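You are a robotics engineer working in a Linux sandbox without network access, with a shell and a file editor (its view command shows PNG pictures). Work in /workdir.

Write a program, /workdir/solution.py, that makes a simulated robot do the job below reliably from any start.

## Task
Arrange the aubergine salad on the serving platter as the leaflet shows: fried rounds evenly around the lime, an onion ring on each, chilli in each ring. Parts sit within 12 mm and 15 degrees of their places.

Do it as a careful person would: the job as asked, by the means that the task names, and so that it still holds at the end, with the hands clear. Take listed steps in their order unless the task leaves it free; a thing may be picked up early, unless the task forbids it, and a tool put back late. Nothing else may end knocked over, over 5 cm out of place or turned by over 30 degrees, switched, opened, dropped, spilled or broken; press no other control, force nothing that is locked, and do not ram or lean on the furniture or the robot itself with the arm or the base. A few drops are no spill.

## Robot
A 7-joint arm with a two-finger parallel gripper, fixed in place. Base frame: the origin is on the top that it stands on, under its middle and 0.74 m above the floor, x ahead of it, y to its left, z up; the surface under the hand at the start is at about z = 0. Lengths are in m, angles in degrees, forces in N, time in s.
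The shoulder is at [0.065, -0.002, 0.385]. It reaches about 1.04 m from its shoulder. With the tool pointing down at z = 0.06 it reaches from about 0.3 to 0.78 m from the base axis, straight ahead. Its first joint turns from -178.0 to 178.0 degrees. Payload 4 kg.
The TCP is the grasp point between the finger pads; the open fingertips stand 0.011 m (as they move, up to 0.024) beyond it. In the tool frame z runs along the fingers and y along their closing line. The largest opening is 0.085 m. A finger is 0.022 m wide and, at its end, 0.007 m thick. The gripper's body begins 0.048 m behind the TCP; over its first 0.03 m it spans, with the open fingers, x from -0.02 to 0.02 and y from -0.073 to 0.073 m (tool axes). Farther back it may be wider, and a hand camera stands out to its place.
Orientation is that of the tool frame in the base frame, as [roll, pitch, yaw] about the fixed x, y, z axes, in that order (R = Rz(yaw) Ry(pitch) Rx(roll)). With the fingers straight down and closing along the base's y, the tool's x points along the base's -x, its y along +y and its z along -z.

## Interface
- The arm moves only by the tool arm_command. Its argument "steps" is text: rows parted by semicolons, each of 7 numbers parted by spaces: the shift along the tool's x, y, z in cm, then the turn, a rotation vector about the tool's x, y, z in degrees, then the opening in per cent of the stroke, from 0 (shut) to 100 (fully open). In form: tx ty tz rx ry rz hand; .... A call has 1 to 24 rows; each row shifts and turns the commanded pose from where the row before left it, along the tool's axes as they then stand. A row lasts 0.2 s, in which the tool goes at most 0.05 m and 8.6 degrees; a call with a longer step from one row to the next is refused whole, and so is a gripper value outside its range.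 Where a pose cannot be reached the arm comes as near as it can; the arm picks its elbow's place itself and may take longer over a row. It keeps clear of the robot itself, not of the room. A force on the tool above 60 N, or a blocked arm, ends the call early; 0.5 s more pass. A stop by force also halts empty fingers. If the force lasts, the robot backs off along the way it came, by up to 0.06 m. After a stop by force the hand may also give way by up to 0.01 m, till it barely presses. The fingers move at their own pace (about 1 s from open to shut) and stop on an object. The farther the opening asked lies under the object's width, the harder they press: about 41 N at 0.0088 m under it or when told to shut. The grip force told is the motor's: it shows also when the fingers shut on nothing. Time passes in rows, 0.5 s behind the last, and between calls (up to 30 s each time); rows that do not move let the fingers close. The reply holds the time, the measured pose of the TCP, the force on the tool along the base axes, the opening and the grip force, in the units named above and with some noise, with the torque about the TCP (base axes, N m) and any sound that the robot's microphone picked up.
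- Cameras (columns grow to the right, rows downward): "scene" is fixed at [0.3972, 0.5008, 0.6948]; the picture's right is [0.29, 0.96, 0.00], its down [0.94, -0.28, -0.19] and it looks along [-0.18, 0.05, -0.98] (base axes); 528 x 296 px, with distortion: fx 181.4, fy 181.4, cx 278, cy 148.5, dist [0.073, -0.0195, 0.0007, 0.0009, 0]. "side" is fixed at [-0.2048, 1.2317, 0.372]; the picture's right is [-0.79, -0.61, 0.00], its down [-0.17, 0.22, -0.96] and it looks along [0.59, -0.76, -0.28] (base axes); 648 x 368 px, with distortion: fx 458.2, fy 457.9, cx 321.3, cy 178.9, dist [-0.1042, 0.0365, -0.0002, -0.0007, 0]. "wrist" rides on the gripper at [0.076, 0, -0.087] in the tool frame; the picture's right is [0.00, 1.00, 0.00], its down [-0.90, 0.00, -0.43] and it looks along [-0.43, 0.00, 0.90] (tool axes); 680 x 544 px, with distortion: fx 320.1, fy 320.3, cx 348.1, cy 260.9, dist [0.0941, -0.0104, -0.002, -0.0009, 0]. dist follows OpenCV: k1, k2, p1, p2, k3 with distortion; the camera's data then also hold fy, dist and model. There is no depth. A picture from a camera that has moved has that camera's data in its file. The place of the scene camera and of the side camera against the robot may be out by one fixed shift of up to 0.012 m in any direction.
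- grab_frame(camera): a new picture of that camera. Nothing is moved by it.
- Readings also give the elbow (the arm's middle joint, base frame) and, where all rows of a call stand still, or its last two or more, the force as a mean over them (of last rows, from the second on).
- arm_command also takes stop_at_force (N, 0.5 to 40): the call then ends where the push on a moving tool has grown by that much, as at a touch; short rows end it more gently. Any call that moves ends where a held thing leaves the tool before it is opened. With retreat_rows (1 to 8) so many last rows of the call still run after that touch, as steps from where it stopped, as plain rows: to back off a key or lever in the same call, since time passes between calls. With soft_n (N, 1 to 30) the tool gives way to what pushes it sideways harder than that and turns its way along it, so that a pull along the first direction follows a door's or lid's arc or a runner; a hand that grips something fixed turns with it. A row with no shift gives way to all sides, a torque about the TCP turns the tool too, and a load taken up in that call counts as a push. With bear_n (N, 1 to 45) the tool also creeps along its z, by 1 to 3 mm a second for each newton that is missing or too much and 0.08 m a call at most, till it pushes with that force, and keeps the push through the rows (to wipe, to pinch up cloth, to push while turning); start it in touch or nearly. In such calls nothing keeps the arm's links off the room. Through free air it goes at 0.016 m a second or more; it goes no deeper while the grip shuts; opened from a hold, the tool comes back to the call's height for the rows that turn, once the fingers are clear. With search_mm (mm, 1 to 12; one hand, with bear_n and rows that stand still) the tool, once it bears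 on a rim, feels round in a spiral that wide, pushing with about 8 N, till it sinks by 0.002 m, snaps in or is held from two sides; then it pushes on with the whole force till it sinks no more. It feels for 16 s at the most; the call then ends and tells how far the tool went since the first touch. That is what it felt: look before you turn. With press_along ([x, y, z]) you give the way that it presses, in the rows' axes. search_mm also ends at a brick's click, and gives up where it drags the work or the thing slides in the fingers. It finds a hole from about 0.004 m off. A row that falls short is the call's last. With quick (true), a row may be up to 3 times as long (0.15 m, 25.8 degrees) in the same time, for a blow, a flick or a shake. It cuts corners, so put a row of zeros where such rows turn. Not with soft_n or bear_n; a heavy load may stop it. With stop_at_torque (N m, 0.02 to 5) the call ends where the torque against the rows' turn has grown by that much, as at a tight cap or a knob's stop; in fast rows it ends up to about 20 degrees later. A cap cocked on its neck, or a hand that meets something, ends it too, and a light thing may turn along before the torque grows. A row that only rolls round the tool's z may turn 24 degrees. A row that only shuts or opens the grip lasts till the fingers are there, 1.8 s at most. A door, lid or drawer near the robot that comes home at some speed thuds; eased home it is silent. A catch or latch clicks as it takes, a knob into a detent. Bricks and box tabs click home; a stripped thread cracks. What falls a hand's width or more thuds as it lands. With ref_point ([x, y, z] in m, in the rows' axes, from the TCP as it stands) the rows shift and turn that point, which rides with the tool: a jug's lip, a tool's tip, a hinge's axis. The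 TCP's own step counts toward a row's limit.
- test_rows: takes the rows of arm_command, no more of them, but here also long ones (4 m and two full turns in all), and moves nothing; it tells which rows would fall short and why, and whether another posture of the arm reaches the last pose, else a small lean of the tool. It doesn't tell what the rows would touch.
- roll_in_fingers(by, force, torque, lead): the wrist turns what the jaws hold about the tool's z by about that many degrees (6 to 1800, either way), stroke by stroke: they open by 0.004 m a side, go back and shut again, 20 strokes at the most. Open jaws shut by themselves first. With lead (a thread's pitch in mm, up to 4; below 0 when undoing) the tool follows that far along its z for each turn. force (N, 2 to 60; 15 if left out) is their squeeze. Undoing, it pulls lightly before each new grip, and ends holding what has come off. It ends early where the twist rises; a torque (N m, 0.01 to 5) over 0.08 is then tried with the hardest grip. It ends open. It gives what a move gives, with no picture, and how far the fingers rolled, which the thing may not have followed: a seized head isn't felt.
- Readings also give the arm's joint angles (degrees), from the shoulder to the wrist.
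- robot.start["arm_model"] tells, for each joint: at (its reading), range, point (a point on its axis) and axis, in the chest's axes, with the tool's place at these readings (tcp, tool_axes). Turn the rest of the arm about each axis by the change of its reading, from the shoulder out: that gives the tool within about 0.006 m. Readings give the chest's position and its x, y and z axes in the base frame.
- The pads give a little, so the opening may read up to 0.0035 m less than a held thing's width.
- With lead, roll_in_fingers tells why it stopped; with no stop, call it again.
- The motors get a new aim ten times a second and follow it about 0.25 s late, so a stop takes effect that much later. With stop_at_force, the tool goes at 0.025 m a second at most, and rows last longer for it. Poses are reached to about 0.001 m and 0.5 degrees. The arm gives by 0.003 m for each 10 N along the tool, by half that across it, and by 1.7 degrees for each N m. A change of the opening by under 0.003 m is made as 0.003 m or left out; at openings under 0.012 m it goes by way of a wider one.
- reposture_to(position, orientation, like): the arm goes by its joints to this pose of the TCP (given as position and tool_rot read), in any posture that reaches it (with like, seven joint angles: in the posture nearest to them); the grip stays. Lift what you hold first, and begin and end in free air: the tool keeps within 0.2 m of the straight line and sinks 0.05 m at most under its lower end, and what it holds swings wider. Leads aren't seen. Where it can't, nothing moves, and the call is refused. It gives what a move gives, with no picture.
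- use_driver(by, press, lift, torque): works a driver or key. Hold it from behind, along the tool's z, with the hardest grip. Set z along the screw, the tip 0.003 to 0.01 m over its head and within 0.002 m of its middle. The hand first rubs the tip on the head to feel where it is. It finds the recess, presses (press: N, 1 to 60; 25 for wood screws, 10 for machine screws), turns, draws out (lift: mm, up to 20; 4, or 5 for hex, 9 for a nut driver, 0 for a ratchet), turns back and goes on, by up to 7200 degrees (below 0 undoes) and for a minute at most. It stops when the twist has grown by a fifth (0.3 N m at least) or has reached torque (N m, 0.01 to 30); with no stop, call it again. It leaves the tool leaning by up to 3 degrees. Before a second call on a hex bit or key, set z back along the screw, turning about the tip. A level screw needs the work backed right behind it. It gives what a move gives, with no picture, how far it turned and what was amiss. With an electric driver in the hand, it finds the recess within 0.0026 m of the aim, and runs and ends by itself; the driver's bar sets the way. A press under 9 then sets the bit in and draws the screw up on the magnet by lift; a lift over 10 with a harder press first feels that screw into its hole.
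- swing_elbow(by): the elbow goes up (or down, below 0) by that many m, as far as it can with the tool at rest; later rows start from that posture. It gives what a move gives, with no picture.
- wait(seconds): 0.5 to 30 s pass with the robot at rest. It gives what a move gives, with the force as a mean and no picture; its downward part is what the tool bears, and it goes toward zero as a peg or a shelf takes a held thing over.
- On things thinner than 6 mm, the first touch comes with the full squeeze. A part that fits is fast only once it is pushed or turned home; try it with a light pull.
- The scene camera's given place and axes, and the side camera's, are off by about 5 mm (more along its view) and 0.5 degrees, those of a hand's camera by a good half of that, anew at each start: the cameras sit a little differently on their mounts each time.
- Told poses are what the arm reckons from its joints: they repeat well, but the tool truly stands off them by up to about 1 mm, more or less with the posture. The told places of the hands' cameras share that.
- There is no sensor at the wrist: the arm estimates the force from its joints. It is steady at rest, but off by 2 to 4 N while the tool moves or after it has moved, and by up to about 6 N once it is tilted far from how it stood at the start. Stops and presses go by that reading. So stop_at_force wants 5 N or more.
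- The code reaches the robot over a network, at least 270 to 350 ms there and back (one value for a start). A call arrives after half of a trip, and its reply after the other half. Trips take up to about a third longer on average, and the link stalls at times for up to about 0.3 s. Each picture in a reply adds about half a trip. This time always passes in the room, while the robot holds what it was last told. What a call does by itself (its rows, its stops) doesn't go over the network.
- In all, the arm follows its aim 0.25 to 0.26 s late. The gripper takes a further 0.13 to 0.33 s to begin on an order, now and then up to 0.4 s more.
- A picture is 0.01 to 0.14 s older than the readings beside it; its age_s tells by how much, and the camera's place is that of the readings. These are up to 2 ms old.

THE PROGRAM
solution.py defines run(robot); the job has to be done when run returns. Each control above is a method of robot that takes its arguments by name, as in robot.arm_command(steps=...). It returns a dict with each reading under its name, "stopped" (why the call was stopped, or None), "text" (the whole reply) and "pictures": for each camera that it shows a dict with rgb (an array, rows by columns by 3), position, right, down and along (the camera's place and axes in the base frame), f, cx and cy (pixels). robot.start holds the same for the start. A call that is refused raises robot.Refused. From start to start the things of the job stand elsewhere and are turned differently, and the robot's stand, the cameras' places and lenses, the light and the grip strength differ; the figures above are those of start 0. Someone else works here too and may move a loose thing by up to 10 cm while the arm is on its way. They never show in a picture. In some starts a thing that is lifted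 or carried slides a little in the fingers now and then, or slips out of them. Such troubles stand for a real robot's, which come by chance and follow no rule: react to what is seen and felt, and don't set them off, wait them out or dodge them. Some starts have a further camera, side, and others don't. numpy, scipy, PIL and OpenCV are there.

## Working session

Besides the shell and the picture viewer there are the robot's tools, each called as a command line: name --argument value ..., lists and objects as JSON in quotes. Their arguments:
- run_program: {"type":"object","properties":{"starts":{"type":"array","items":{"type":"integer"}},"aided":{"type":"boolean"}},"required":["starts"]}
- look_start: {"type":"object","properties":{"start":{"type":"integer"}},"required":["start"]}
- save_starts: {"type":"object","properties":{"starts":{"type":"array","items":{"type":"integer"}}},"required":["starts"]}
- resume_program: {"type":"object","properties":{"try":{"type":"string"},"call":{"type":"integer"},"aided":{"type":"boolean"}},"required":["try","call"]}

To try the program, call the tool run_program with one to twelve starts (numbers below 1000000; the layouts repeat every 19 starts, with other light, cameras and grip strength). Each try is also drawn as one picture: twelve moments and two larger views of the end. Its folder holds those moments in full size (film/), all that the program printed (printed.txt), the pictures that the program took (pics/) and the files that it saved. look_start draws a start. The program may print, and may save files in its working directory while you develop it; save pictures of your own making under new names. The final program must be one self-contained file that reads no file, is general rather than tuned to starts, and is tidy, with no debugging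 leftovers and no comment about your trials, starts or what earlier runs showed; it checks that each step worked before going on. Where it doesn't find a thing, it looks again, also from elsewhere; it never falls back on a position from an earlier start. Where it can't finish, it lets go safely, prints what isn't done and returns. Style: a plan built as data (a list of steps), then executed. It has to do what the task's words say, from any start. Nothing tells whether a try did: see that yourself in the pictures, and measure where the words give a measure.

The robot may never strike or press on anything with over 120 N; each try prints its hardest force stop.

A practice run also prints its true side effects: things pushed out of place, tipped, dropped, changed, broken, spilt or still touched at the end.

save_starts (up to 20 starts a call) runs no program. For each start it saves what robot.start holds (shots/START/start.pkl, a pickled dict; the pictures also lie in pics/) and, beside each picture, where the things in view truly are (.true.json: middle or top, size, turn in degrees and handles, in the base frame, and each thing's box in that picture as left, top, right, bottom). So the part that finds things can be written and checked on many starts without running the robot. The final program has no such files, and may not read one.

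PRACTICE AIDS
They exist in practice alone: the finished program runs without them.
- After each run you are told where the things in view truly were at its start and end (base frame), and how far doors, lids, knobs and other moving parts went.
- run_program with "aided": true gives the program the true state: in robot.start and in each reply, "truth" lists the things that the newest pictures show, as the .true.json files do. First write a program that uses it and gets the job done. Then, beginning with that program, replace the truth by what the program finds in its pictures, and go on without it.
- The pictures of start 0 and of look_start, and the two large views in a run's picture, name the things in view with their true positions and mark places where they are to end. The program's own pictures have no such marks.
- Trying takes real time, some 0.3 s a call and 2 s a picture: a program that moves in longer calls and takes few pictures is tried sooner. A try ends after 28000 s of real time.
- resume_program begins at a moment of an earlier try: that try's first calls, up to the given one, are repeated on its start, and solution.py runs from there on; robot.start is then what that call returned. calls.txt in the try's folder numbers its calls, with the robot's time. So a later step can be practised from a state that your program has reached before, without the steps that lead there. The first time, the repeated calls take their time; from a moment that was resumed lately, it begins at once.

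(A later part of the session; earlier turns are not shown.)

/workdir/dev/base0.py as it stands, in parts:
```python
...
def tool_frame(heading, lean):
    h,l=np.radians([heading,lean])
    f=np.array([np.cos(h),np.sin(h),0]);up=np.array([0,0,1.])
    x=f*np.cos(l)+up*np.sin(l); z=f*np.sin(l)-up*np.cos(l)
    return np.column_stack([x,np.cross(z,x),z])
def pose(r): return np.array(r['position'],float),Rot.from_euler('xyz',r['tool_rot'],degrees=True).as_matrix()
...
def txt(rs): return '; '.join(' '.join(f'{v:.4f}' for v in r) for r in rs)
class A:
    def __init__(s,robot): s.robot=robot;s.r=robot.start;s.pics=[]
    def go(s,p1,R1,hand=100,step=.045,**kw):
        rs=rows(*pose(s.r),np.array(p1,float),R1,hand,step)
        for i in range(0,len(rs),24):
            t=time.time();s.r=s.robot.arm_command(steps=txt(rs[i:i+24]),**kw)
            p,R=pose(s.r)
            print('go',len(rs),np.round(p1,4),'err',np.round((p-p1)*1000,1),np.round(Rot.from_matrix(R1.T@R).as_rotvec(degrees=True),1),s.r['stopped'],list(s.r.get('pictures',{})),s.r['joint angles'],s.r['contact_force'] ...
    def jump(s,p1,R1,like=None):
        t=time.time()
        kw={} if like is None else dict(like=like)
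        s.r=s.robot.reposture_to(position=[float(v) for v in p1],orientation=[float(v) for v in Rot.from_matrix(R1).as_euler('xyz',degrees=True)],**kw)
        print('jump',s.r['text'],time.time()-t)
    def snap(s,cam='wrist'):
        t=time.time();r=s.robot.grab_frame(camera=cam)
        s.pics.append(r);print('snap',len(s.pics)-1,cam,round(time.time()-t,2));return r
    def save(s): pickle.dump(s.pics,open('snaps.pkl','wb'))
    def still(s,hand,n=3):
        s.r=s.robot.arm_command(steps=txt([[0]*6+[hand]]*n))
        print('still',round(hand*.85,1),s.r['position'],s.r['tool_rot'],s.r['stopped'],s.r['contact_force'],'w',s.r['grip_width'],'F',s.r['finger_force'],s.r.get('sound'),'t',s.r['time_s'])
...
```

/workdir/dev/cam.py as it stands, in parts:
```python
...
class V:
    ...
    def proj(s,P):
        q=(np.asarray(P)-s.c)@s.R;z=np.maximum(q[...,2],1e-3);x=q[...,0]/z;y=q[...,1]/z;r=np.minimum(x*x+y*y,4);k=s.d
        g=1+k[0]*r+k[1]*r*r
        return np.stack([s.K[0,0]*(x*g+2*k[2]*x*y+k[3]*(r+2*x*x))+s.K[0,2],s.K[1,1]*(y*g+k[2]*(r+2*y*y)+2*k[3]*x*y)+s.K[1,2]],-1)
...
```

View /workdir/out/a.png

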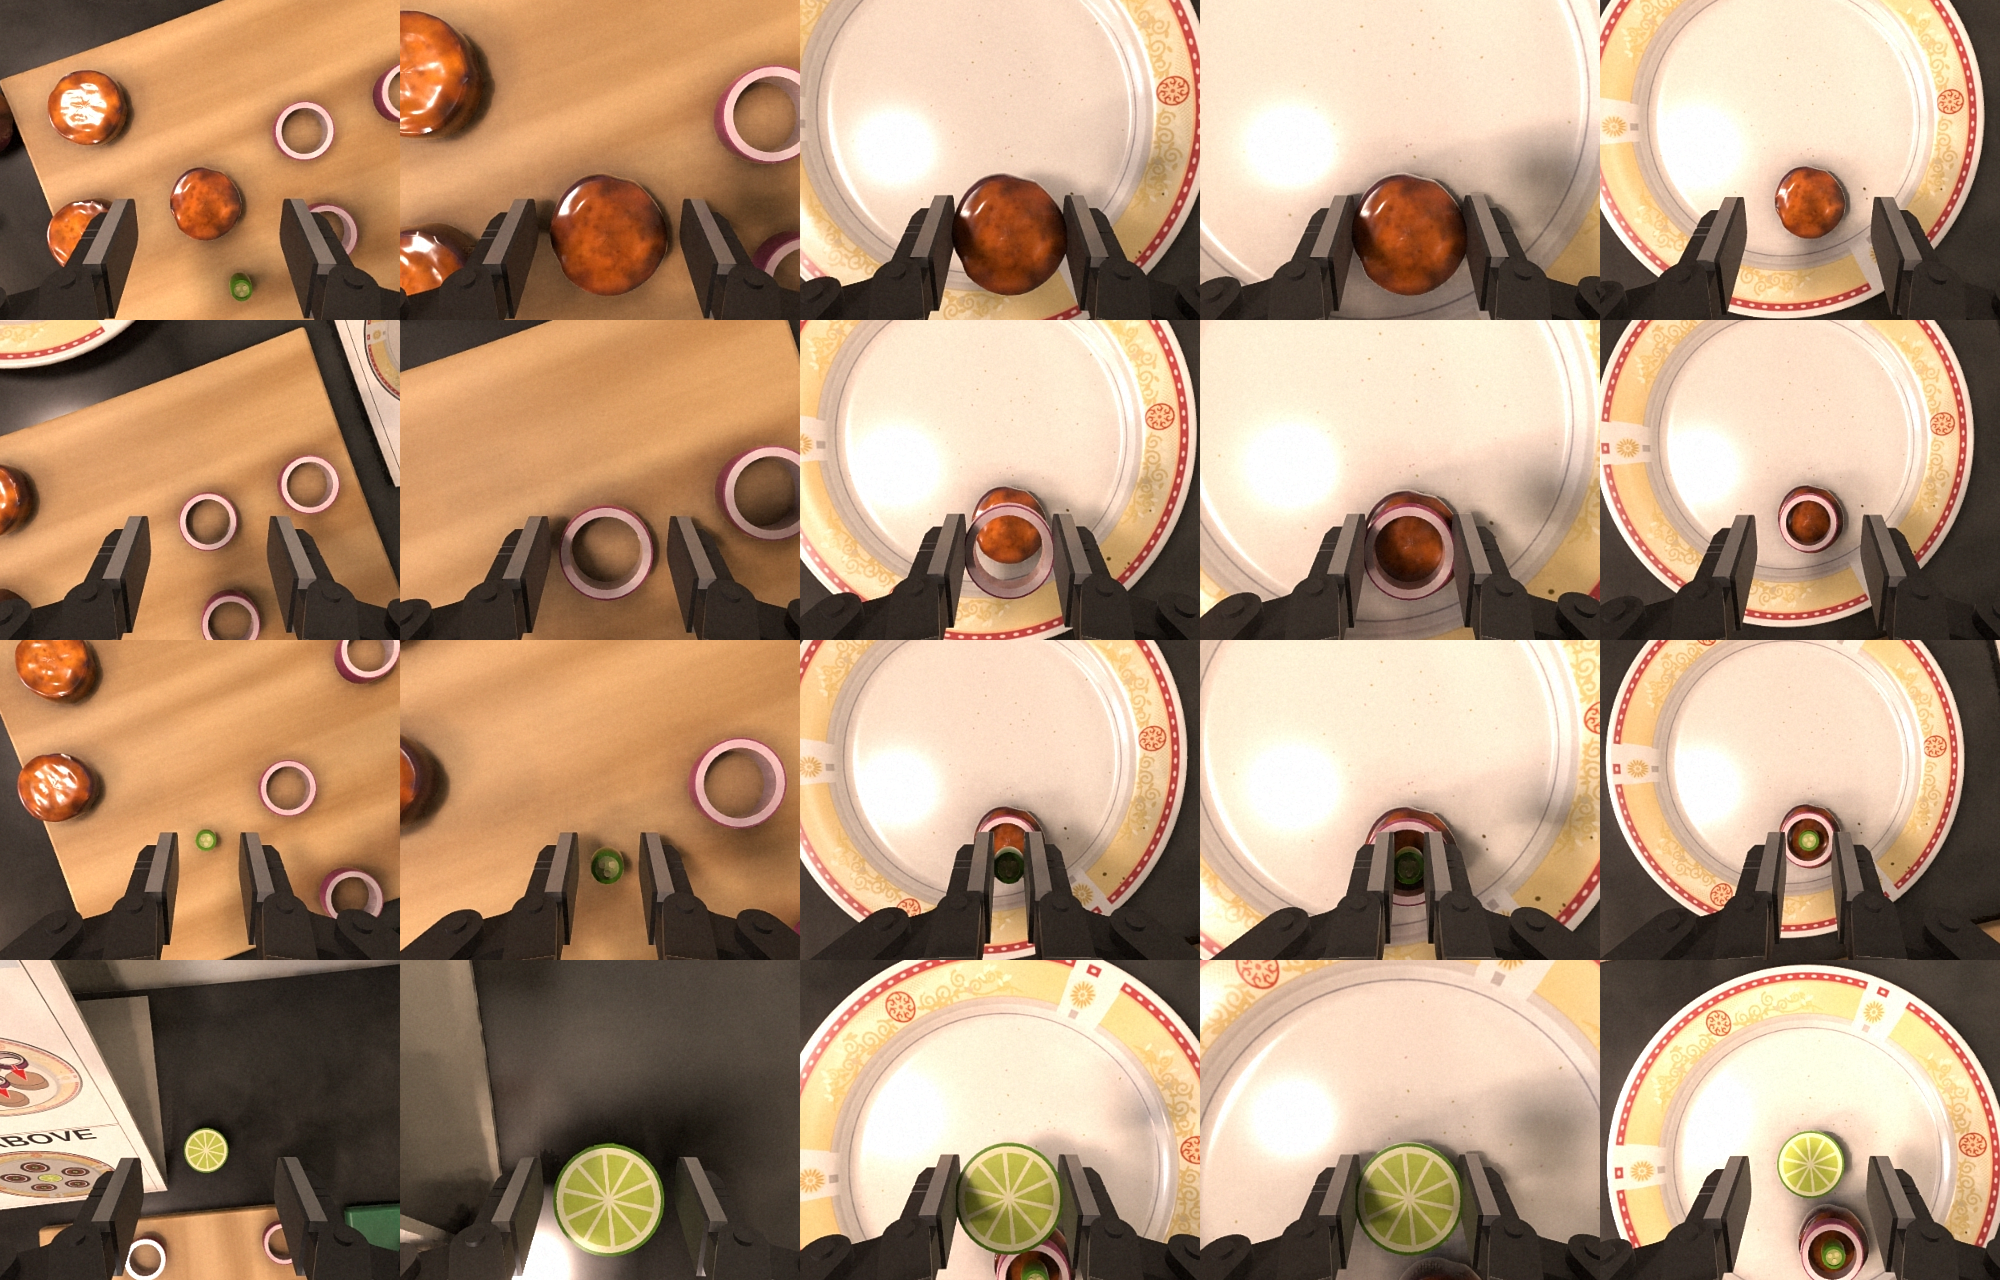

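```bash
cd /workdir; mkdir -p src; cat > src/a_head.py <<'E'
"""Arranges the aubergine salad on the serving platter.

Lengths are in metres, angles in degrees and places in the base frame, unless a name says otherwise.
"""
from dataclasses import dataclass, field, replace
from functools import lru_cache
from itertools import combinations, product

import cv2
import numpy as np
from scipy import ndimage
from scipy.optimize import least_squares, linprog
from scipy.spatial.transform import Rotation

UP = np.array([0.0, 0.0, 1.0])

BOARD_SIZE = (0.28, 0.265)
BOARD_TOP = 0.012

E
cat > src/b_geom.py <<'E'

# ---------------------------------------------------------------- geometry

def norm(vectors):
    return np.linalg.norm(vectors, axis=-1)


def unit(vectors):
    return vectors / np.maximum(norm(vectors), 1e-12)[..., None]


def ramp(value, low, high):
    """Rises from 0 at low to 1 at high."""
    return np.clip((value - low) / (high - low), 0, 1)


def wrap(angle, period=360):
    return (angle + period / 2) % period - period / 2


def bearing(vector):
    return np.degrees(np.arctan2(vector[..., 1], vector[..., 0]))


def towards(angle):
    """The level unit vector with this bearing."""
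    angle = np.radians(angle)
    return np.stack([np.cos(angle), np.sin(angle), np.zeros_like(angle)], -1)


def at_height(point, height):
    return np.array([point[0], point[1], height])


def apart(first, second):
    """Distance as seen from above."""
    return norm(first[..., :2] - second[..., :2])


def swing(axis):
    """The shortest rotation that takes the vertical to this axis."""
    pivot = np.cross(UP, axis)
    angle = np.arctan2(norm(pivot), axis[2])
    return Rotation.from_rotvec(angle * (unit(pivot) if norm(pivot) > 1e-9 else towards(0.0)))


def tool_axes(heading, lean):
    """Tool axes with the camera on the side of heading and the fingers leaning that way."""
    heading, lean = np.broadcast_arrays(np.asarray(heading, float), np.radians(lean))
    ahead, cos, sin = towards(heading), np.cos(lean)[..., None], np.sin(lean)[..., None]
    x, z = ahead * cos + UP * sin, ahead * sin - UP * cos
    return np.stack([x, np.cross(z, x), z], -1)


@dataclass
class Spot:
    """A place on the counter and a turn about the vertical."""
    centre: np.ndarray
    yaw: float = 0.0

    def axes(self):
        return np.column_stack([towards(self.yaw), towards(self.yaw + 90), UP])

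    def to_base(self, points):
        return np.asarray(points) @ self.axes().T + at_height(self.centre, 0)

    def to_own(self, points):
        return (points - at_height(self.centre, 0)) @ self.axes()


def level_grid(centre, reach, cell, height):
    steps = np.arange(-reach, reach + cell / 2, cell)
    x, y = np.meshgrid(centre[0] + steps, centre[1] + steps, indexing="ij")
    return np.stack([x, y, np.full_like(x, height)], -1)

E
cat > dev/board0.py <<'E'
def colours(rgb):
    hsv=cv2.cvtColor(cv2.GaussianBlur(rgb.astype(np.float32)/255,(0,0),0.8),cv2.COLOR_RGB2HSV)
    return hsv[...,0],hsv[...,1],hsv[...,2]
def rough_board(v):
    h,s,val=colours(v.rgb)
    wood=ramp(h,17,23)*ramp(h,44,38)*ramp(s,.3,.42)*ramp(s,.8,.7)*ramp(val,.25,.36)
    dark=ramp(val,.45,.3)
    G=level_grid((.3,0),1.0,.008,.012);uv=v.proj(G).astype('f4')
    W=cv2.remap(wood,uv,None,cv2.INTER_LINEAR);D=cv2.remap(dark,uv,None,cv2.INTER_LINEAR)
    K=level_grid((0,0),.24,.008,0);best=(0,None,None)
    for yaw in range(0,90,5):
        q=np.abs(Spot(np.zeros(3),yaw).to_own(K))[...,:2].max(-1)-.136
        a=(q<-.004).astype('f4');b=((q>.004)&(q<.028)).astype('f4')
        sc=cv2.filter2D(W,-1,a/a.sum())*cv2.filter2D(D,-1,b/b.sum())
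        i=np.unravel_index(sc.argmax(),sc.shape)
        if sc[i]>best[0]:best=(sc[i],G[i],yaw)
    return best
E
cat src/a_head.py src/b_geom.py dev/cam.py dev/board0.py > out/t.py; cat >> out/t.py <<'E'
for s in range(38):
    d=pickle.load(open(f'shots/{s}/start.pkl','rb'))
    print(s,*[(k[:2],round(float(b[0]),2),np.round(b[1][:2],2).tolist(),b[2]) for k,p in d['pictures'].items() for b in [rough_board(V(p))]])
E
time python3 out/t.py
```

```text
0 ('sc', 0.72, [0.28, 0.46], 0) ('wr', 0.76, [0.28, 0.46], 0) ('si', 0.39, [0.17, 0.31], 65)
1 ('sc', 0.8, [0.33, 0.51], 0) ('wr', 0.8, [0.32, 0.52], 0) ('si', 0.64, [0.32, 0.5], 5)
2 ('sc', 0.72, [0.56, 0.17], 45) ('wr', 0.62, [0.56, 0.17], 45) ('si', 0.56, [0.56, 0.18], 45)
3 ('sc', 0.59, [0.57, 0.1], 45) ('wr', 0.65, [0.56, 0.1], 45) ('si', 0.67, [0.56, 0.09], 45)
4 ('sc', 0.84, [0.56, 0.09], 45) ('wr', 0.44, [0.56, 0.1], 45) ('si', 0.52, [0.54, 0.09], 45)
5 ('sc', 0.63, [0.32, 0.49], 0) ('wr', 0.68, [0.32, 0.51], 0) ('si', 0.57, [0.32, 0.5], 0)
6 ('sc', 0.77, [0.56, 0.18], 50) ('wr', 0.62, [0.55, 0.17], 50) ('si', 0.69, [0.56, 0.18], 45)
7 ('sc', 0.8, [0.6, 0.13], 45) ('wr', 0.41, [0.58, 0.14], 45) ('si', 0.59, [0.59, 0.13], 50)
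8 ('sc', 0.82, [0.59, 0.14], 45) ('wr', 0.76, [0.6, 0.13], 45) ('si', 0.68, [0.59, 0.13], 50)
9 ('sc', 0.79, [0.6, 0.13], 45) ('wr', 0.71, [0.6, 0.13], 45) ('si', 0.57, [0.6, 0.14], 45)
10 ('sc', 0.74, [0.62, 0.17], 45) ('wr', 0.58, [0.62, 0.18], 45) ('si', 0.61, [0.62, 0.18], 45)
11 ('sc', 0.71, [0.67, 0.21], 50) ('wr', 0.34, [0.7, 0.26], 10) ('si', 0.47, [0.65, 0.21], 45)
12 ('sc', 0.73, [0.59, 0.11], 45) ('wr', 0.42, [0.59, 0.14], 50) ('si', 0.58, [0.6, 0.14], 50)
13 ('sc', 0.71, [0.6, 0.12], 45) ('wr', 0.78, [0.6, 0.14], 45) ('si', 0.58, [0.6, 0.14], 45)
14 ('sc', 0.72, [0.6, 0.21], 50) ('wr', 0.75, [0.59, 0.21], 45) ('si', 0.64, [0.6, 0.22], 50)
15 ('sc', 0.76, [0.54, 0.09], 45) ('wr', 0.58, [0.56, 0.1], 45) ('si', 0.69, [0.55, 0.1], 45)
16 ('sc', 0.76, [0.57, 0.2], 45) ('wr', 0.55, [0.6, 0.2], 45) ('si', 0.63, [0.58, 0.21], 45)
17 ('sc', 0.7, [0.44, -0.01], 45) ('wr', 0.24, [0.52, 0.08], 55) ('si', 0.59, [0.44, 0.0], 45)
18 ('sc', 0.75, [0.6, 0.19], 45) ('wr', 0.47, [0.59, 0.21], 45) ('si', 0.55, [0.59, 0.19], 45)
19 ('sc', 0.83, [0.27, 0.47], 0) ('wr', 0.49, [0.28, 0.46], 5) ('si', 0.5, [0.27, 0.47], 0)
20 ('sc', 0.79, [0.34, 0.5], 0) ('wr', 0.78, [0.33, 0.51], 0) ('si', 0.53, [0.32, 0.5], 0)
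21 ('sc', 0.76, [0.57, 0.16], 45) ('wr', 0.63, [0.55, 0.17], 45) ('si', 0.6, [0.56, 0.17], 45)
22 ('sc', 0.74, [0.4, 0.74], 45) ('wr', 0.57, [0.56, 0.1], 45) ('si', 0.54, [0.56, 0.1], 45)
23 ('sc', 0.77, [0.56, 0.1], 45) ('wr', 0.41, [0.6, 0.06], 45) ('si', 0.54, [0.56, 0.05], 30)
24 ('sc', 0.79, [0.34, 0.51], 0) ('wr', 0.12, [0.48, 0.39], 15) ('si', 0.61, [0.34, 0.5], 0)
25 ('sc', 0.81, [0.56, 0.18], 45) ('wr', 0.79, [0.56, 0.17], 45) ('si', 0.59, [0.56, 0.18], 50)
26 ('sc', 0.71, [0.6, 0.12], 50) ('wr', 0.33, [0.59, 0.14], 45) ('si', 0.68, [0.6, 0.12], 45)
27 ('sc', 0.81, [0.59, 0.14], 45) ('wr', 0.36, [0.58, 0.14], 45) ('si', 0.64, [0.59, 0.14], 45)
28 ('sc', 0.8, [0.6, 0.14], 45) ('wr', 0.4, [0.58, 0.15], 45) ('si', 0.74, [0.59, 0.14], 45)
29 ('sc', 0.78, [0.63, 0.18], 45) ('wr', 0.81, [0.63, 0.17], 45) ('si', 0.62, [0.64, 0.18], 45)
30 ('sc', 0.75, [0.64, 0.21], 45) ('wr', 0.6, [0.66, 0.19], 45) ('si', 0.65, [0.65, 0.19], 50)
31 ('sc', 0.76, [0.6, 0.11], 45) ('wr', 0.4, [0.58, 0.14], 45) ('si', 0.59, [0.57, 0.14], 50)
32 ('sc', 0.81, [0.59, 0.12], 45) ('wr', 0.4, [0.6, 0.13], 45) ('si', 0.69, [0.6, 0.12], 45)
33 ('sc', 0.7, [0.6, 0.21], 45) ('wr', 0.69, [0.6, 0.2], 45) ('si', 0.63, [0.6, 0.21], 45)
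34 ('sc', 0.67, [0.56, 0.1], 45) ('wr', 0.45, [0.6, 0.06], 50) ('si', 0.65, [0.56, 0.12], 50)
35 ('sc', 0.72, [0.59, 0.19], 45) ('wr', 0.65, [0.59, 0.21], 45) ('si', 0.53, [0.58, 0.19], 45)
36 ('sc', 0.74, [0.45, 0.0], 45) ('wr', 0.31, [0.51, -0.06], 45) ('si', 0.58, [0.44, 0.01], 45)
37 ('sc', 0.76, [0.59, 0.2], 45) ('wr', 0.44, [0.59, 0.21], 45) ('si', 0.48, [0.6, 0.22], 45)
real	0m28.324s
user	0m27.613s
sys	0m0.670s
```

```bash
cd /workdir; cat > dev/board1.py <<'E'
def colours(rgb):
    hsv=cv2.cvtColor(cv2.GaussianBlur(rgb.astype(np.float32)/255,(0,0),0.8),cv2.COLOR_RGB2HSV)
    return hsv[...,0],hsv[...,1],hsv[...,2]
def rough_board(vs):
    G=level_grid((.3,0),1.0,.008,.012);K=level_grid((0,0),.24,.008,0);S=np.zeros((18,)+G.shape[:2])
    for v in vs:
        h,s,val=colours(v.rgb)
        wood=ramp(h,17,23)*ramp(h,44,38)*ramp(s,.3,.42)*ramp(s,.8,.7)*ramp(val,.25,.36)
        dark=ramp(val,.45,.3)
        uv=v.proj(G).astype('f4')
        W=cv2.remap(wood,uv,None,cv2.INTER_LINEAR);D=cv2.remap(dark,uv,None,cv2.INTER_LINEAR)
        for yaw in range(0,90,5):
            q=np.abs(Spot(np.zeros(3),yaw).to_own(K))[...,:2].max(-1)-.136
            a=(q<-.004).astype('f4');b=((q>.004)&(q<.028)).astype('f4')
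            S[yaw//5]+=cv2.filter2D(W,-1,a/a.sum())*cv2.filter2D(D,-1,b/b.sum())
    i=np.unravel_index(S.argmax(),S.shape)
    return Spot(G[i[1:]],wrap(i[0]*5+22,90)-22)
def run(robot):
    a=A(robot);b=rough_board([V(p) for p in robot.start['pictures'].values()])
    sh=np.array([.06,0,0]);p,R=pose(a.r);a.go(at_height(sh+unit(at_height(p-sh,0))*.42,.40),R)
    az=bearing(b.centre-sh)
    a.jump(at_height(sh+towards(az)*.42,.38),tool_frame(az,10),like=[float(az),15,0,100,0,55,0])
    for x,y,dh,z in [(-.03,-.03,0,.42),(.14,-.10,-35,.42),(-.03,-.2,30,.40),(-.22,-.05,60,.42),(-.22,.15,0,.42),(-.03,.22,-40,.40),(-.02,.27,0,.28),(.03,.0,70,.30)]:
        c=b.to_base([x,y,z]);az=bearing(c-sh);r=apart(c,sh)
        c=at_height(sh+towards(az)*max(r,.36),z)
        R=tool_frame(az+dh,25 if abs(dh)<45 and r>.42 else 12)
        a.go(c-R@[.076,0,-.087],R);a.still(100,1);a.snap()
    a.save();print('\n'*3000,b)
E
cat src/a_head.py src/b_geom.py dev/cam.py dev/base0.py dev/board1.py | sed 's/^def unit(v).*//' > solution.py; sed -i "s/print('\\\\n'\*3000,b)/pass/; s/^class A:/def print(*a):pass\nclass A:/" solution.py; tail -3 solution.py
```

```text
        R=tool_frame(az+dh,25 if abs(dh)<45 and r>.42 else 12)
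        a.go(c-R@[.076,0,-.087],R);a.still(100,1);a.snap()
    a.save();pass
```

run_program --starts '[1,2,3,4,5,7,10,11,12,17]' --aided true

```text
start 1: the program ran to its end; ended at 41 s after 26 calls; force stops 0; side effects: none; picture: runs/007_start1/film.png
truly, at the start (base frame, m): serving platter middle [0.34, 0.8, 0.011], turned -90.0 degrees; lime half middle [0.406, 0.405, 0.023], turned 98.0 degrees; fried aubergine round middle [0.181, 0.627, 0.016], turned -63.0 degrees; red onion ring middle [0.309, 0.476, 0.017], turned 162.0 degrees; green chilli piece middle [0.046, 0.512, 0.007], turned 8.0 degrees; fried aubergine round middle [0.303, 0.389, 0.019], turned 176.0 degrees; red onion ring middle [0.256, 0.59, 0.017], turned -162.0 degrees; green chilli piece middle [0.077, 0.491, 0.007], turned 7.0 degrees; fried aubergine round middle [0.36, 0.617, 0.019], turned 66.0 degrees; red onion ring middle [0.564, 0.455, 0.005], turned 15.0 degrees; green chilli piece middle [0.42, 0.513, 0.019], turned -143.0 degrees; fried aubergine round middle [0.449, 0.616, 0.019], turned -134.0 degrees; red onion ring middle [0.12, 0.319, 0.005], turned 44.0 degrees; green chilli piece middle [0.145, 0.384, 0.007], turned 125.0 degrees; fried aubergine round middle [0.135, 0.544, 0.007], turned 107.0 degrees; red onion ring middle [0.209, 0.412, 0.017], turned 95.0 degrees
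truly, at the end (base frame, m): serving platter middle [0.34, 0.8, 0.011], turned -90.0 degrees; lime half middle [0.406, 0.405, 0.023], turned 98.0 degrees; fried aubergine round middle [0.181, 0.627, 0.016], turned -63.0 degrees; red onion ring middle [0.309, 0.476, 0.017], turned 162.0 degrees; green chilli piece middle [0.046, 0.512, 0.007], turned 8.0 degrees; fried aubergine round middle [0.303, 0.389, 0.019], turned 176.0 degrees; red onion ring middle [0.256, 0.59, 0.017], turned -162.0 degrees; green chilli piece middle [0.077, 0.491, 0.007], turned 7.0 degrees; fried aubergine round middle [0.36, 0.617, 0.019], turned 66.0 degrees; red onion ring middle [0.564, 0.455, 0.005], turned 15.0 degrees; green chilli piece middle [0.42, 0.513, 0.019], turned -143.0 degrees; fried aubergine round middle [0.449, 0.616, 0.019], turned -134.0 degrees; red onion ring middle [0.12, 0.319, 0.005], turned 44.0 degrees; green chilli piece middle [0.145, 0.384, 0.007], turned 125.0 degrees; fried aubergine round middle [0.135, 0.544, 0.007], turned 107.0 degrees; red onion ring middle [0.209, 0.412, 0.017], turned 95.0 degrees

start 2: the program ran to its end; ended at 43 s after 26 calls; force stops 0; side effects: none; picture: runs/007_start2/film.png
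truly, at the start (base frame, m): serving platter middle [0.761, 0.368, 0.011], turned -135.0 degrees; lime half middle [0.622, -0.042, 0.011], turned -64.0 degrees; fried aubergine round middle [0.556, 0.309, 0.019], turned -45.0 degrees; red onion ring middle [0.419, 0.293, 0.005], turned -123.0 degrees; green chilli piece middle [0.595, 0.276, 0.019], turned -34.0 degrees; fried aubergine round middle [0.512, 0.357, 0.007], turned -122.0 degrees; red onion ring middle [0.712, -0.02, 0.005], turned -121.0 degrees; green chilli piece middle [0.539, 0.083, 0.019], turned -62.0 degrees; fried aubergine round middle [0.685, 0.19, 0.019], turned -159.0 degrees; red onion ring middle [0.563, 0.217, 0.017], turned 29.0 degrees; green chilli piece middle [0.665, 0.03, 0.007], turned 8.0 degrees; fried aubergine round middle [0.588, 0.152, 0.019], turned 141.0 degrees; red onion ring middle [0.462, 0.197, 0.017], turned 118.0 degrees; green chilli piece middle [0.518, 0.147, 0.019], turned 21.0 degrees; fried aubergine round middle [0.509, 0.262, 0.019], turned -121.0 degrees; red onion ring middle [0.403, 0.115, 0.012], turned 174.0 degrees
truly, at the end (base frame, m): serving platter middle [0.761, 0.368, 0.011], turned -135.0 degrees; lime half middle [0.622, -0.042, 0.011], turned -64.0 degrees; fried aubergine round middle [0.556, 0.309, 0.019], turned -45.0 degrees; red onion ring middle [0.419, 0.293, 0.005], turned -123.0 degrees; green chilli piece middle [0.595, 0.276, 0.019], turned -34.0 degrees; fried aubergine round middle [0.512, 0.357, 0.007], turned -122.0 degrees; red onion ring middle [0.712, -0.02, 0.005], turned -121.0 degrees; green chilli piece middle [0.539, 0.083, 0.019], turned -62.0 degrees; fried aubergine round middle [0.685, 0.19, 0.019],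 turned -159.0 degrees; red onion ring middle [0.563, 0.217, 0.017], turned 29.0 degrees; green chilli piece middle [0.665, 0.03, 0.007], turned 8.0 degrees; fried aubergine round middle [0.588, 0.152, 0.019], turned 141.0 degrees; red onion ring middle [0.462, 0.197, 0.017], turned 118.0 degrees; green chilli piece middle [0.518, 0.147, 0.019], turned 21.0 degrees; fried aubergine round middle [0.509, 0.262, 0.019], turned -121.0 degrees; red onion ring middle [0.403, 0.115, 0.012], turned 174.0 degrees

start 3: the program ran to its end; ended at 41 s after 26 calls; force stops 0; side effects: none; picture: runs/007_start3/film.png
truly, at the start (base frame, m): serving platter middle [0.77, 0.299, 0.011], turned -141.0 degrees; lime half middle [0.565, -0.015, 0.023], turned -64.0 degrees; fried aubergine round middle [0.361, 0.171, 0.007], turned -46.0 degrees; red onion ring middle [0.654, 0.056, 0.017], turned 157.0 degrees; green chilli piece middle [0.637, 0.121, 0.019], turned -97.0 degrees; fried aubergine round middle [0.418, 0.235, 0.007], turned -63.0 degrees; red onion ring middle [0.47, 0.134, 0.017], turned -103.0 degrees; green chilli piece middle [0.625, -0.078, 0.007], turned -152.0 degrees; fried aubergine round middle [0.329, 0.111, 0.009], turned 46.0 degrees; red onion ring middle [0.597, 0.195, 0.017], turned 33.0 degrees; green chilli piece middle [0.397, 0.145, 0.007], turned 47.0 degrees; fried aubergine round middle [0.512, 0.321, 0.007], turned 65.0 degrees; red onion ring middle [0.484, 0.051, 0.017], turned -24.0 degrees; green chilli piece middle [0.67, 0.135, 0.019], turned 177.0 degrees; fried aubergine round middle [0.509, 0.191, 0.019], turned -121.0 degrees; red onion ring middle [0.561, 0.139, 0.017], turned -44.0 degrees
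truly, at the end (base frame, m): serving platter middle [0.77, 0.299, 0.011], turned -141.0 degrees; lime half middle [0.565, -0.015, 0.023], turned -64.0 degrees; fried aubergine round middle [0.361, 0.171, 0.007], turned -46.0 degrees; red onion ring middle [0.654, 0.056, 0.017], turned 157.0 degrees; green chilli piece middle [0.637, 0.121, 0.019], turned -97.0 degrees; fried aubergine round middle [0.418, 0.235, 0.007], turned -63.0 degrees; red onion ring middle [0.47, 0.134, 0.017], turned -103.0 degrees; green chilli piece middle [0.625, -0.078, 0.007], turned -152.0 degrees; fried aubergine round middle [0.329, 0.111, 0.009], turned 46.0 degrees; red onion ring middle [0.597, 0.195, 0.017], turned 33.0 degrees; green chilli piece middle [0.397, 0.145, 0.007], turned 47.0 degrees; fried aubergine round middle [0.512, 0.321, 0.007], turned 65.0 degrees; red onion ring middle [0.484, 0.051, 0.017], turned -24.0 degrees; green chilli piece middle [0.67, 0.135, 0.019], turned 177.0 degrees; fried aubergine round middle [0.509, 0.191, 0.019], turned -121.0 degrees; red onion ring middle [0.561, 0.139, 0.017], turned -44.0 degrees

start 4: the program ran to its end; ended at 40 s after 26 calls; force stops 0; side effects: none; picture: runs/007_start4/film.png
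truly, at the start (base frame, m): serving platter middle [0.769, 0.28, 0.011], turned -136.0 degrees; lime half middle [0.672, 0.134, 0.023], turned -35.0 degrees; fried aubergine round middle [0.556, 0.23, 0.019], turned -44.0 degrees; red onion ring middle [0.304, 0.179, 0.005], turned -23.0 degrees; green chilli piece middle [0.639, -0.052, 0.007], turned -134.0 degrees; fried aubergine round middle [0.596, 0.177, 0.019], turned 137.0 degrees; red onion ring middle [0.413, 0.286, 0.005], turned -156.0 degrees; green chilli piece middle [0.441, 0.092, 0.019], turned 147.0 degrees; fried aubergine round middle [0.718, 0.084, 0.019], turned -22.0 degrees; red onion ring middle [0.706, -0.111, 0.005], turned -14.0 degrees; green chilli piece middle [0.621, -0.112, 0.007], turned -38.0 degrees; fried aubergine round middle [0.498, 0.193, 0.019], turned -22.0 degrees; red onion ring middle [0.418, 0.004, 0.005], turned 158.0 degrees; green chilli piece middle [0.648, 0.038, 0.019], turned -45.0 degrees; fried aubergine round middle [0.533, 0.33, 0.007], turned 66.0 degrees; red onion ring middle [0.532, 0.102, 0.017], turned 82.0 degrees
truly, at the end (base frame, m): serving platter middle [0.769, 0.28, 0.011], turned -136.0 degrees; lime half middle [0.672, 0.134, 0.023], turned -35.0 degrees; fried aubergine round middle [0.556, 0.23, 0.019], turned -44.0 degrees; red onion ring middle [0.304, 0.179, 0.005], turned -23.0 degrees; green chilli piece middle [0.639, -0.052, 0.007], turned -134.0 degrees; fried aubergine round middle [0.596, 0.177, 0.019], turned 137.0 degrees; red onion ring middle [0.413, 0.286, 0.005], turned -156.0 degrees; green chilli piece middle [0.441, 0.092, 0.019], turned 147.0 degrees; fried aubergine round middle [0.718, 0.084, 0.019], turned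 -22.0 degrees; red onion ring middle [0.706, -0.111, 0.005], turned -14.0 degrees; green chilli piece middle [0.621, -0.112, 0.007], turned -38.0 degrees; fried aubergine round middle [0.498, 0.193, 0.019], turned -22.0 degrees; red onion ring middle [0.418, 0.004, 0.005], turned 158.0 degrees; green chilli piece middle [0.648, 0.038, 0.019], turned -45.0 degrees; fried aubergine round middle [0.533, 0.33, 0.007], turned 66.0 degrees; red onion ring middle [0.532, 0.102, 0.017], turned 82.0 degrees

start 5: the program ran to its end; ended at 38 s after 26 calls; force stops 0; side effects: none; picture: runs/007_start5/film.png
truly, at the start (base frame, m): serving platter middle [0.323, 0.788, 0.011], turned -90.0 degrees; lime half middle [0.517, 0.444, 0.011], turned 57.0 degrees; fried aubergine round middle [0.146, 0.596, 0.007], turned 101.0 degrees; red onion ring middle [0.44, 0.531, 0.017], turned 178.0 degrees; green chilli piece middle [0.025, 0.632, 0.007], turned 172.0 degrees; fried aubergine round middle [0.166, 0.388, 0.007], turned -30.0 degrees; red onion ring middle [0.387, 0.477, 0.017], turned -177.0 degrees; green chilli piece middle [0.367, 0.371, 0.007], turned -1.0 degrees; fried aubergine round middle [0.32, 0.607, 0.019], turned -163.0 degrees; red onion ring middle [0.443, 0.407, 0.017], turned -113.0 degrees; green chilli piece middle [0.603, 0.478, 0.007], turned 132.0 degrees; fried aubergine round middle [0.435, 0.611, 0.019], turned -147.0 degrees; red onion ring middle [0.29, 0.415, 0.017], turned -167.0 degrees; green chilli piece middle [0.222, 0.382, 0.019], turned -9.0 degrees; fried aubergine round middle [0.225, 0.515, 0.019], turned -80.0 degrees; red onion ring middle [0.199, 0.313, 0.009], turned 47.0 degrees
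truly, at the end (base frame, m): serving platter middle [0.323, 0.788, 0.011], turned -90.0 degrees; lime half middle [0.517, 0.444, 0.011], turned 57.0 degrees; fried aubergine round middle [0.146, 0.596, 0.007], turned 101.0 degrees; red onion ring middle [0.44, 0.531, 0.017], turned 178.0 degrees; green chilli piece middle [0.025, 0.632, 0.007], turned 172.0 degrees; fried aubergine round middle [0.166, 0.388, 0.007], turned -30.0 degrees; red onion ring middle [0.387, 0.477, 0.017], turned -177.0 degrees; green chilli piece middle [0.367, 0.371, 0.007], turned -1.0 degrees; fried aubergine round middle [0.32, 0.607, 0.019], turned -163.0 degrees; red onion ring middle [0.443, 0.407, 0.017], turned -113.0 degrees; green chilli piece middle [0.603, 0.478, 0.007], turned 132.0 degrees; fried aubergine round middle [0.435, 0.611, 0.019], turned -147.0 degrees; red onion ring middle [0.29, 0.415, 0.017], turned -167.0 degrees; green chilli piece middle [0.222, 0.382, 0.019], turned -9.0 degrees; fried aubergine round middle [0.225, 0.515, 0.019], turned -80.0 degrees; red onion ring middle [0.199, 0.313, 0.009], turned 47.0 degrees

start 7: the program ran to its end; ended at 38 s after 26 calls; force stops 0; side effects: none; picture: runs/007_start7/film.png
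truly, at the start (base frame, m): serving platter middle [0.817, 0.333, 0.011], turned 138.0 degrees; lime half middle [0.631, -0.051, 0.015], turned -34.0 degrees; fried aubergine round middle [0.448, 0.101, 0.019], turned 124.0 degrees; red onion ring middle [0.655, 0.097, 0.017], turned -13.0 degrees; green chilli piece middle [0.537, 0.073, 0.019], turned -103.0 degrees; fried aubergine round middle [0.653, 0.251, 0.019], turned 34.0 degrees; red onion ring middle [0.457, 0.272, 0.005], turned -46.0 degrees; green chilli piece middle [0.717, -0.123, 0.007], turned 137.0 degrees; fried aubergine round middle [0.69, 0.174, 0.019], turned 97.0 degrees; red onion ring middle [0.607, 0.299, 0.017], turned -107.0 degrees; green chilli piece middle [0.659, 0.398, 0.007], turned -114.0 degrees; fried aubergine round middle [0.74, 0.125, 0.019], turned 168.0 degrees; red onion ring middle [0.374, 0.069, 0.009], turned 79.0 degrees; green chilli piece middle [0.448, 0.019, 0.007], turned 70.0 degrees; fried aubergine round middle [0.384, 0.186, 0.007], turned 118.0 degrees; red onion ring middle [0.595, 0.147, 0.017], turned -3.0 degrees
truly, at the end (base frame, m): serving platter middle [0.817, 0.333, 0.011], turned 138.0 degrees; lime half middle [0.631, -0.051, 0.015], turned -34.0 degrees; fried aubergine round middle [0.448, 0.101, 0.019], turned 124.0 degrees; red onion ring middle [0.655, 0.097, 0.017], turned -13.0 degrees; green chilli piece middle [0.537, 0.073, 0.019], turned -103.0 degrees; fried aubergine round middle [0.653, 0.251, 0.019], turned 34.0 degrees; red onion ring middle [0.457, 0.272, 0.005], turned -46.0 degrees; green chilli piece middle [0.717, -0.123, 0.007], turned 137.0 degrees; fried aubergine round middle [0.69, 0.174, 0.019], turned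 97.0 degrees; red onion ring middle [0.607, 0.299, 0.017], turned -107.0 degrees; green chilli piece middle [0.659, 0.398, 0.007], turned -114.0 degrees; fried aubergine round middle [0.74, 0.125, 0.019], turned 168.0 degrees; red onion ring middle [0.374, 0.069, 0.009], turned 79.0 degrees; green chilli piece middle [0.448, 0.019, 0.007], turned 70.0 degrees; fried aubergine round middle [0.384, 0.186, 0.007], turned 118.0 degrees; red onion ring middle [0.595, 0.147, 0.017], turned -3.0 degrees

start 10: the program ran to its end; ended at 40 s after 26 calls; force stops 0; side effects: none; picture: runs/007_start10/film.png
truly, at the start (base frame, m): serving platter middle [0.851, 0.366, 0.011], turned -131.0 degrees; lime half middle [0.635, 0.02, 0.023], turned -45.0 degrees; fried aubergine round middle [0.706, 0.249, 0.019], turned -87.0 degrees; red onion ring middle [0.358, 0.183, 0.009], turned 48.0 degrees; green chilli piece middle [0.559, 0.07, 0.019], turned -41.0 degrees; fried aubergine round middle [0.658, 0.171, 0.019], turned 44.0 degrees; red onion ring middle [0.523, 0.115, 0.017], turned 97.0 degrees; green chilli piece middle [0.665, 0.103, 0.019], turned 179.0 degrees; fried aubergine round middle [0.57, 0.251, 0.019], turned -158.0 degrees; red onion ring middle [0.708, 0.125, 0.017], turned -64.0 degrees; green chilli piece middle [0.805, 0.151, 0.019], turned 139.0 degrees; fried aubergine round middle [0.689, -0.049, 0.007], turned -172.0 degrees; red onion ring middle [0.558, 0.467, 0.005], turned 179.0 degrees; green chilli piece middle [0.449, 0.089, 0.007], turned -99.0 degrees; fried aubergine round middle [0.64, 0.412, 0.007], turned -107.0 degrees; red onion ring middle [0.708, 0.036, 0.014], turned -138.0 degrees
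truly, at the end (base frame, m): serving platter middle [0.851, 0.366, 0.011], turned -131.0 degrees; lime half middle [0.635, 0.02, 0.023], turned -45.0 degrees; fried aubergine round middle [0.706, 0.249, 0.019], turned -87.0 degrees; red onion ring middle [0.358, 0.183, 0.009], turned 48.0 degrees; green chilli piece middle [0.559, 0.07, 0.019], turned -41.0 degrees; fried aubergine round middle [0.658, 0.171, 0.019], turned 44.0 degrees; red onion ring middle [0.523, 0.115, 0.017], turned 97.0 degrees; green chilli piece middle [0.665, 0.103, 0.019], turned 179.0 degrees; fried aubergine round middle [0.57, 0.251, 0.019], turned -158.0 degrees; red onion ring middle [0.708, 0.125, 0.017], turned -64.0 degrees; green chilli piece middle [0.805, 0.151, 0.019], turned 139.0 degrees; fried aubergine round middle [0.689, -0.049, 0.007], turned -172.0 degrees; red onion ring middle [0.558, 0.467, 0.005], turned 179.0 degrees; green chilli piece middle [0.449, 0.089, 0.007], turned -99.0 degrees; fried aubergine round middle [0.64, 0.412, 0.007], turned -107.0 degrees; red onion ring middle [0.708, 0.036, 0.014], turned -138.0 degrees

start 11: the program ran to its end; ended at 45 s after 26 calls; force stops 0; side effects: none; picture: runs/007_start11/film.png
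truly, at the start (base frame, m): serving platter middle [0.839, 0.481, 0.011], turned -67.0 degrees; lime half middle [0.634, 0.053, 0.023], turned 47.0 degrees; fried aubergine round middle [0.438, 0.203, 0.007], turned 78.0 degrees; red onion ring middle [0.472, 0.117, 0.009], turned -50.0 degrees; green chilli piece middle [0.809, -0.017, 0.007], turned 142.0 degrees; fried aubergine round middle [0.711, 0.294, 0.019], turned 26.0 degrees; red onion ring middle [0.752, 0.147, 0.017], turned -131.0 degrees; green chilli piece middle [0.492, 0.176, 0.007], turned -115.0 degrees; fried aubergine round middle [0.504, 0.305, 0.007], turned -108.0 degrees; red onion ring middle [0.724, -0.015, 0.005], turned -176.0 degrees; green chilli piece middle [0.588, 0.39, 0.007], turned -46.0 degrees; fried aubergine round middle [0.744, 0.228, 0.019], turned -138.0 degrees; red onion ring middle [0.539, 0.2, 0.017], turned 79.0 degrees; green chilli piece middle [0.631, 0.145, 0.019], turned 107.0 degrees; fried aubergine round middle [0.615, 0.297, 0.019], turned -121.0 degrees; red onion ring middle [0.605, 0.183, 0.017], turned -51.0 degrees
truly, at the end (base frame, m): serving platter middle [0.839, 0.481, 0.011], turned -67.0 degrees; lime half middle [0.634, 0.053, 0.023], turned 47.0 degrees; fried aubergine round middle [0.438, 0.203, 0.007], turned 78.0 degrees; red onion ring middle [0.472, 0.117, 0.009], turned -50.0 degrees; green chilli piece middle [0.809, -0.017, 0.007], turned 142.0 degrees; fried aubergine round middle [0.711, 0.294, 0.019], turned 26.0 degrees; red onion ring middle [0.752, 0.147, 0.017], turned -131.0 degrees; green chilli piece middle [0.492, 0.176, 0.007], turned -115.0 degrees; fried aubergine round middle [0.504, 0.305, 0.007], turned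 -108.0 degrees; red onion ring middle [0.724, -0.015, 0.005], turned -176.0 degrees; green chilli piece middle [0.588, 0.39, 0.007], turned -46.0 degrees; fried aubergine round middle [0.744, 0.228, 0.019], turned -138.0 degrees; red onion ring middle [0.539, 0.2, 0.017], turned 79.0 degrees; green chilli piece middle [0.631, 0.145, 0.019], turned 107.0 degrees; fried aubergine round middle [0.615, 0.297, 0.019], turned -121.0 degrees; red onion ring middle [0.605, 0.183, 0.017], turned -51.0 degrees

start 12: the program ran to its end; ended at 39 s after 26 calls; force stops 0; side effects: none; picture: runs/007_start12/film.png
truly, at the start (base frame, m): serving platter middle [0.808, 0.365, 0.011], turned 137.0 degrees; lime half middle [0.6, -0.015, 0.023], turned -45.0 degrees; fried aubergine round middle [0.591, 0.273, 0.019], turned -45.0 degrees; red onion ring middle [0.456, 0.063, 0.012], turned 27.0 degrees; green chilli piece middle [0.554, 0.07, 0.019], turned 59.0 degrees; fried aubergine round middle [0.641, 0.224, 0.019], turned 26.0 degrees; red onion ring middle [0.643, 0.048, 0.017], turned 157.0 degrees; green chilli piece middle [0.515, 0.118, 0.019], turned 90.0 degrees; fried aubergine round middle [0.731, 0.132, 0.019], turned -22.0 degrees; red onion ring middle [0.619, 0.142, 0.017], turned -160.0 degrees; green chilli piece middle [0.563, 0.106, 0.019], turned -20.0 degrees; fried aubergine round middle [0.716, -0.036, 0.007], turned 153.0 degrees; red onion ring middle [0.395, 0.352, 0.005], turned -90.0 degrees; green chilli piece middle [0.509, 0.342, 0.007], turned -76.0 degrees; fried aubergine round middle [0.544, 0.226, 0.019], turned -121.0 degrees; red onion ring middle [0.576, 0.383, 0.005], turned -177.0 degrees
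truly, at the end (base frame, m): serving platter middle [0.808, 0.365, 0.011], turned 137.0 degrees; lime half middle [0.6, -0.015, 0.023], turned -45.0 degrees; fried aubergine round middle [0.591, 0.273, 0.019], turned -45.0 degrees; red onion ring middle [0.456, 0.063, 0.012], turned 27.0 degrees; green chilli piece middle [0.554, 0.07, 0.019], turned 59.0 degrees; fried aubergine round middle [0.641, 0.224, 0.019], turned 26.0 degrees; red onion ring middle [0.643, 0.048, 0.017], turned 157.0 degrees; green chilli piece middle [0.515, 0.118, 0.019], turned 90.0 degrees; fried aubergine round middle [0.731, 0.132, 0.019], turned -22.0 degrees; red onion ring middle [0.619, 0.142, 0.017], turned -160.0 degrees; green chilli piece middle [0.563, 0.106, 0.019], turned -20.0 degrees; fried aubergine round middle [0.716, -0.036, 0.007], turned 153.0 degrees; red onion ring middle [0.395, 0.352, 0.005], turned -90.0 degrees; green chilli piece middle [0.509, 0.342, 0.007], turned -76.0 degrees; fried aubergine round middle [0.544, 0.226, 0.019], turned -121.0 degrees; red onion ring middle [0.576, 0.383, 0.005], turned -177.0 degrees

start 17: the program ran to its end; ended at 42 s after 26 calls; force stops 0; side effects: none; picture: runs/007_start17/film.png
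truly, at the start (base frame, m): serving platter middle [0.665, 0.184, 0.011], turned -135.0 degrees; lime half middle [0.458, -0.157, 0.023], turned -45.0 degrees; fried aubergine round middle [0.391, 0.057, 0.019], turned 64.0 degrees; red onion ring middle [0.333, -0.022, 0.017], turned -93.0 degrees; green chilli piece middle [0.509, -0.311, 0.007], turned -108.0 degrees; fried aubergine round middle [0.535, 0.048, 0.019], turned -136.0 degrees; red onion ring middle [0.593, -0.272, 0.005], turned 14.0 degrees; green chilli piece middle [0.446, 0.036, 0.019], turned -57.0 degrees; fried aubergine round middle [0.344, 0.159, 0.007], turned -49.0 degrees; red onion ring middle [0.573, -0.037, 0.017], turned 69.0 degrees; green chilli piece middle [0.305, -0.081, 0.007], turned -132.0 degrees; fried aubergine round middle [0.545, -0.151, 0.013], turned -164.0 degrees; red onion ring middle [0.256, 0.187, 0.005], turned -44.0 degrees; green chilli piece middle [0.314, -0.11, 0.007], turned 82.0 degrees; fried aubergine round middle [0.474, 0.231, 0.007], turned -145.0 degrees; red onion ring middle [0.417, -0.04, 0.017], turned 91.0 degrees
truly, at the end (base frame, m): serving platter middle [0.665, 0.184, 0.011], turned -135.0 degrees; lime half middle [0.458, -0.157, 0.023], turned -45.0 degrees; fried aubergine round middle [0.391, 0.057, 0.019], turned 64.0 degrees; red onion ring middle [0.333, -0.022, 0.017], turned -93.0 degrees; green chilli piece middle [0.509, -0.311, 0.007], turned -108.0 degrees; fried aubergine round middle [0.535, 0.048, 0.019], turned -136.0 degrees; red onion ring middle [0.593, -0.272, 0.005], turned 14.0 degrees; green chilli piece middle [0.446, 0.036, 0.019], turned -57.0 degrees; fried aubergine round middle [0.344, 0.159,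 0.007], turned -49.0 degrees; red onion ring middle [0.573, -0.037, 0.017], turned 69.0 degrees; green chilli piece middle [0.305, -0.081, 0.007], turned -132.0 degrees; fried aubergine round middle [0.545, -0.151, 0.013], turned -164.0 degrees; red onion ring middle [0.256, 0.187, 0.005], turned -44.0 degrees; green chilli piece middle [0.314, -0.11, 0.007], turned 82.0 degrees; fried aubergine round middle [0.474, 0.231, 0.007], turned -145.0 degrees; red onion ring middle [0.417, -0.04, 0.017], turned 91.0 degrees
```

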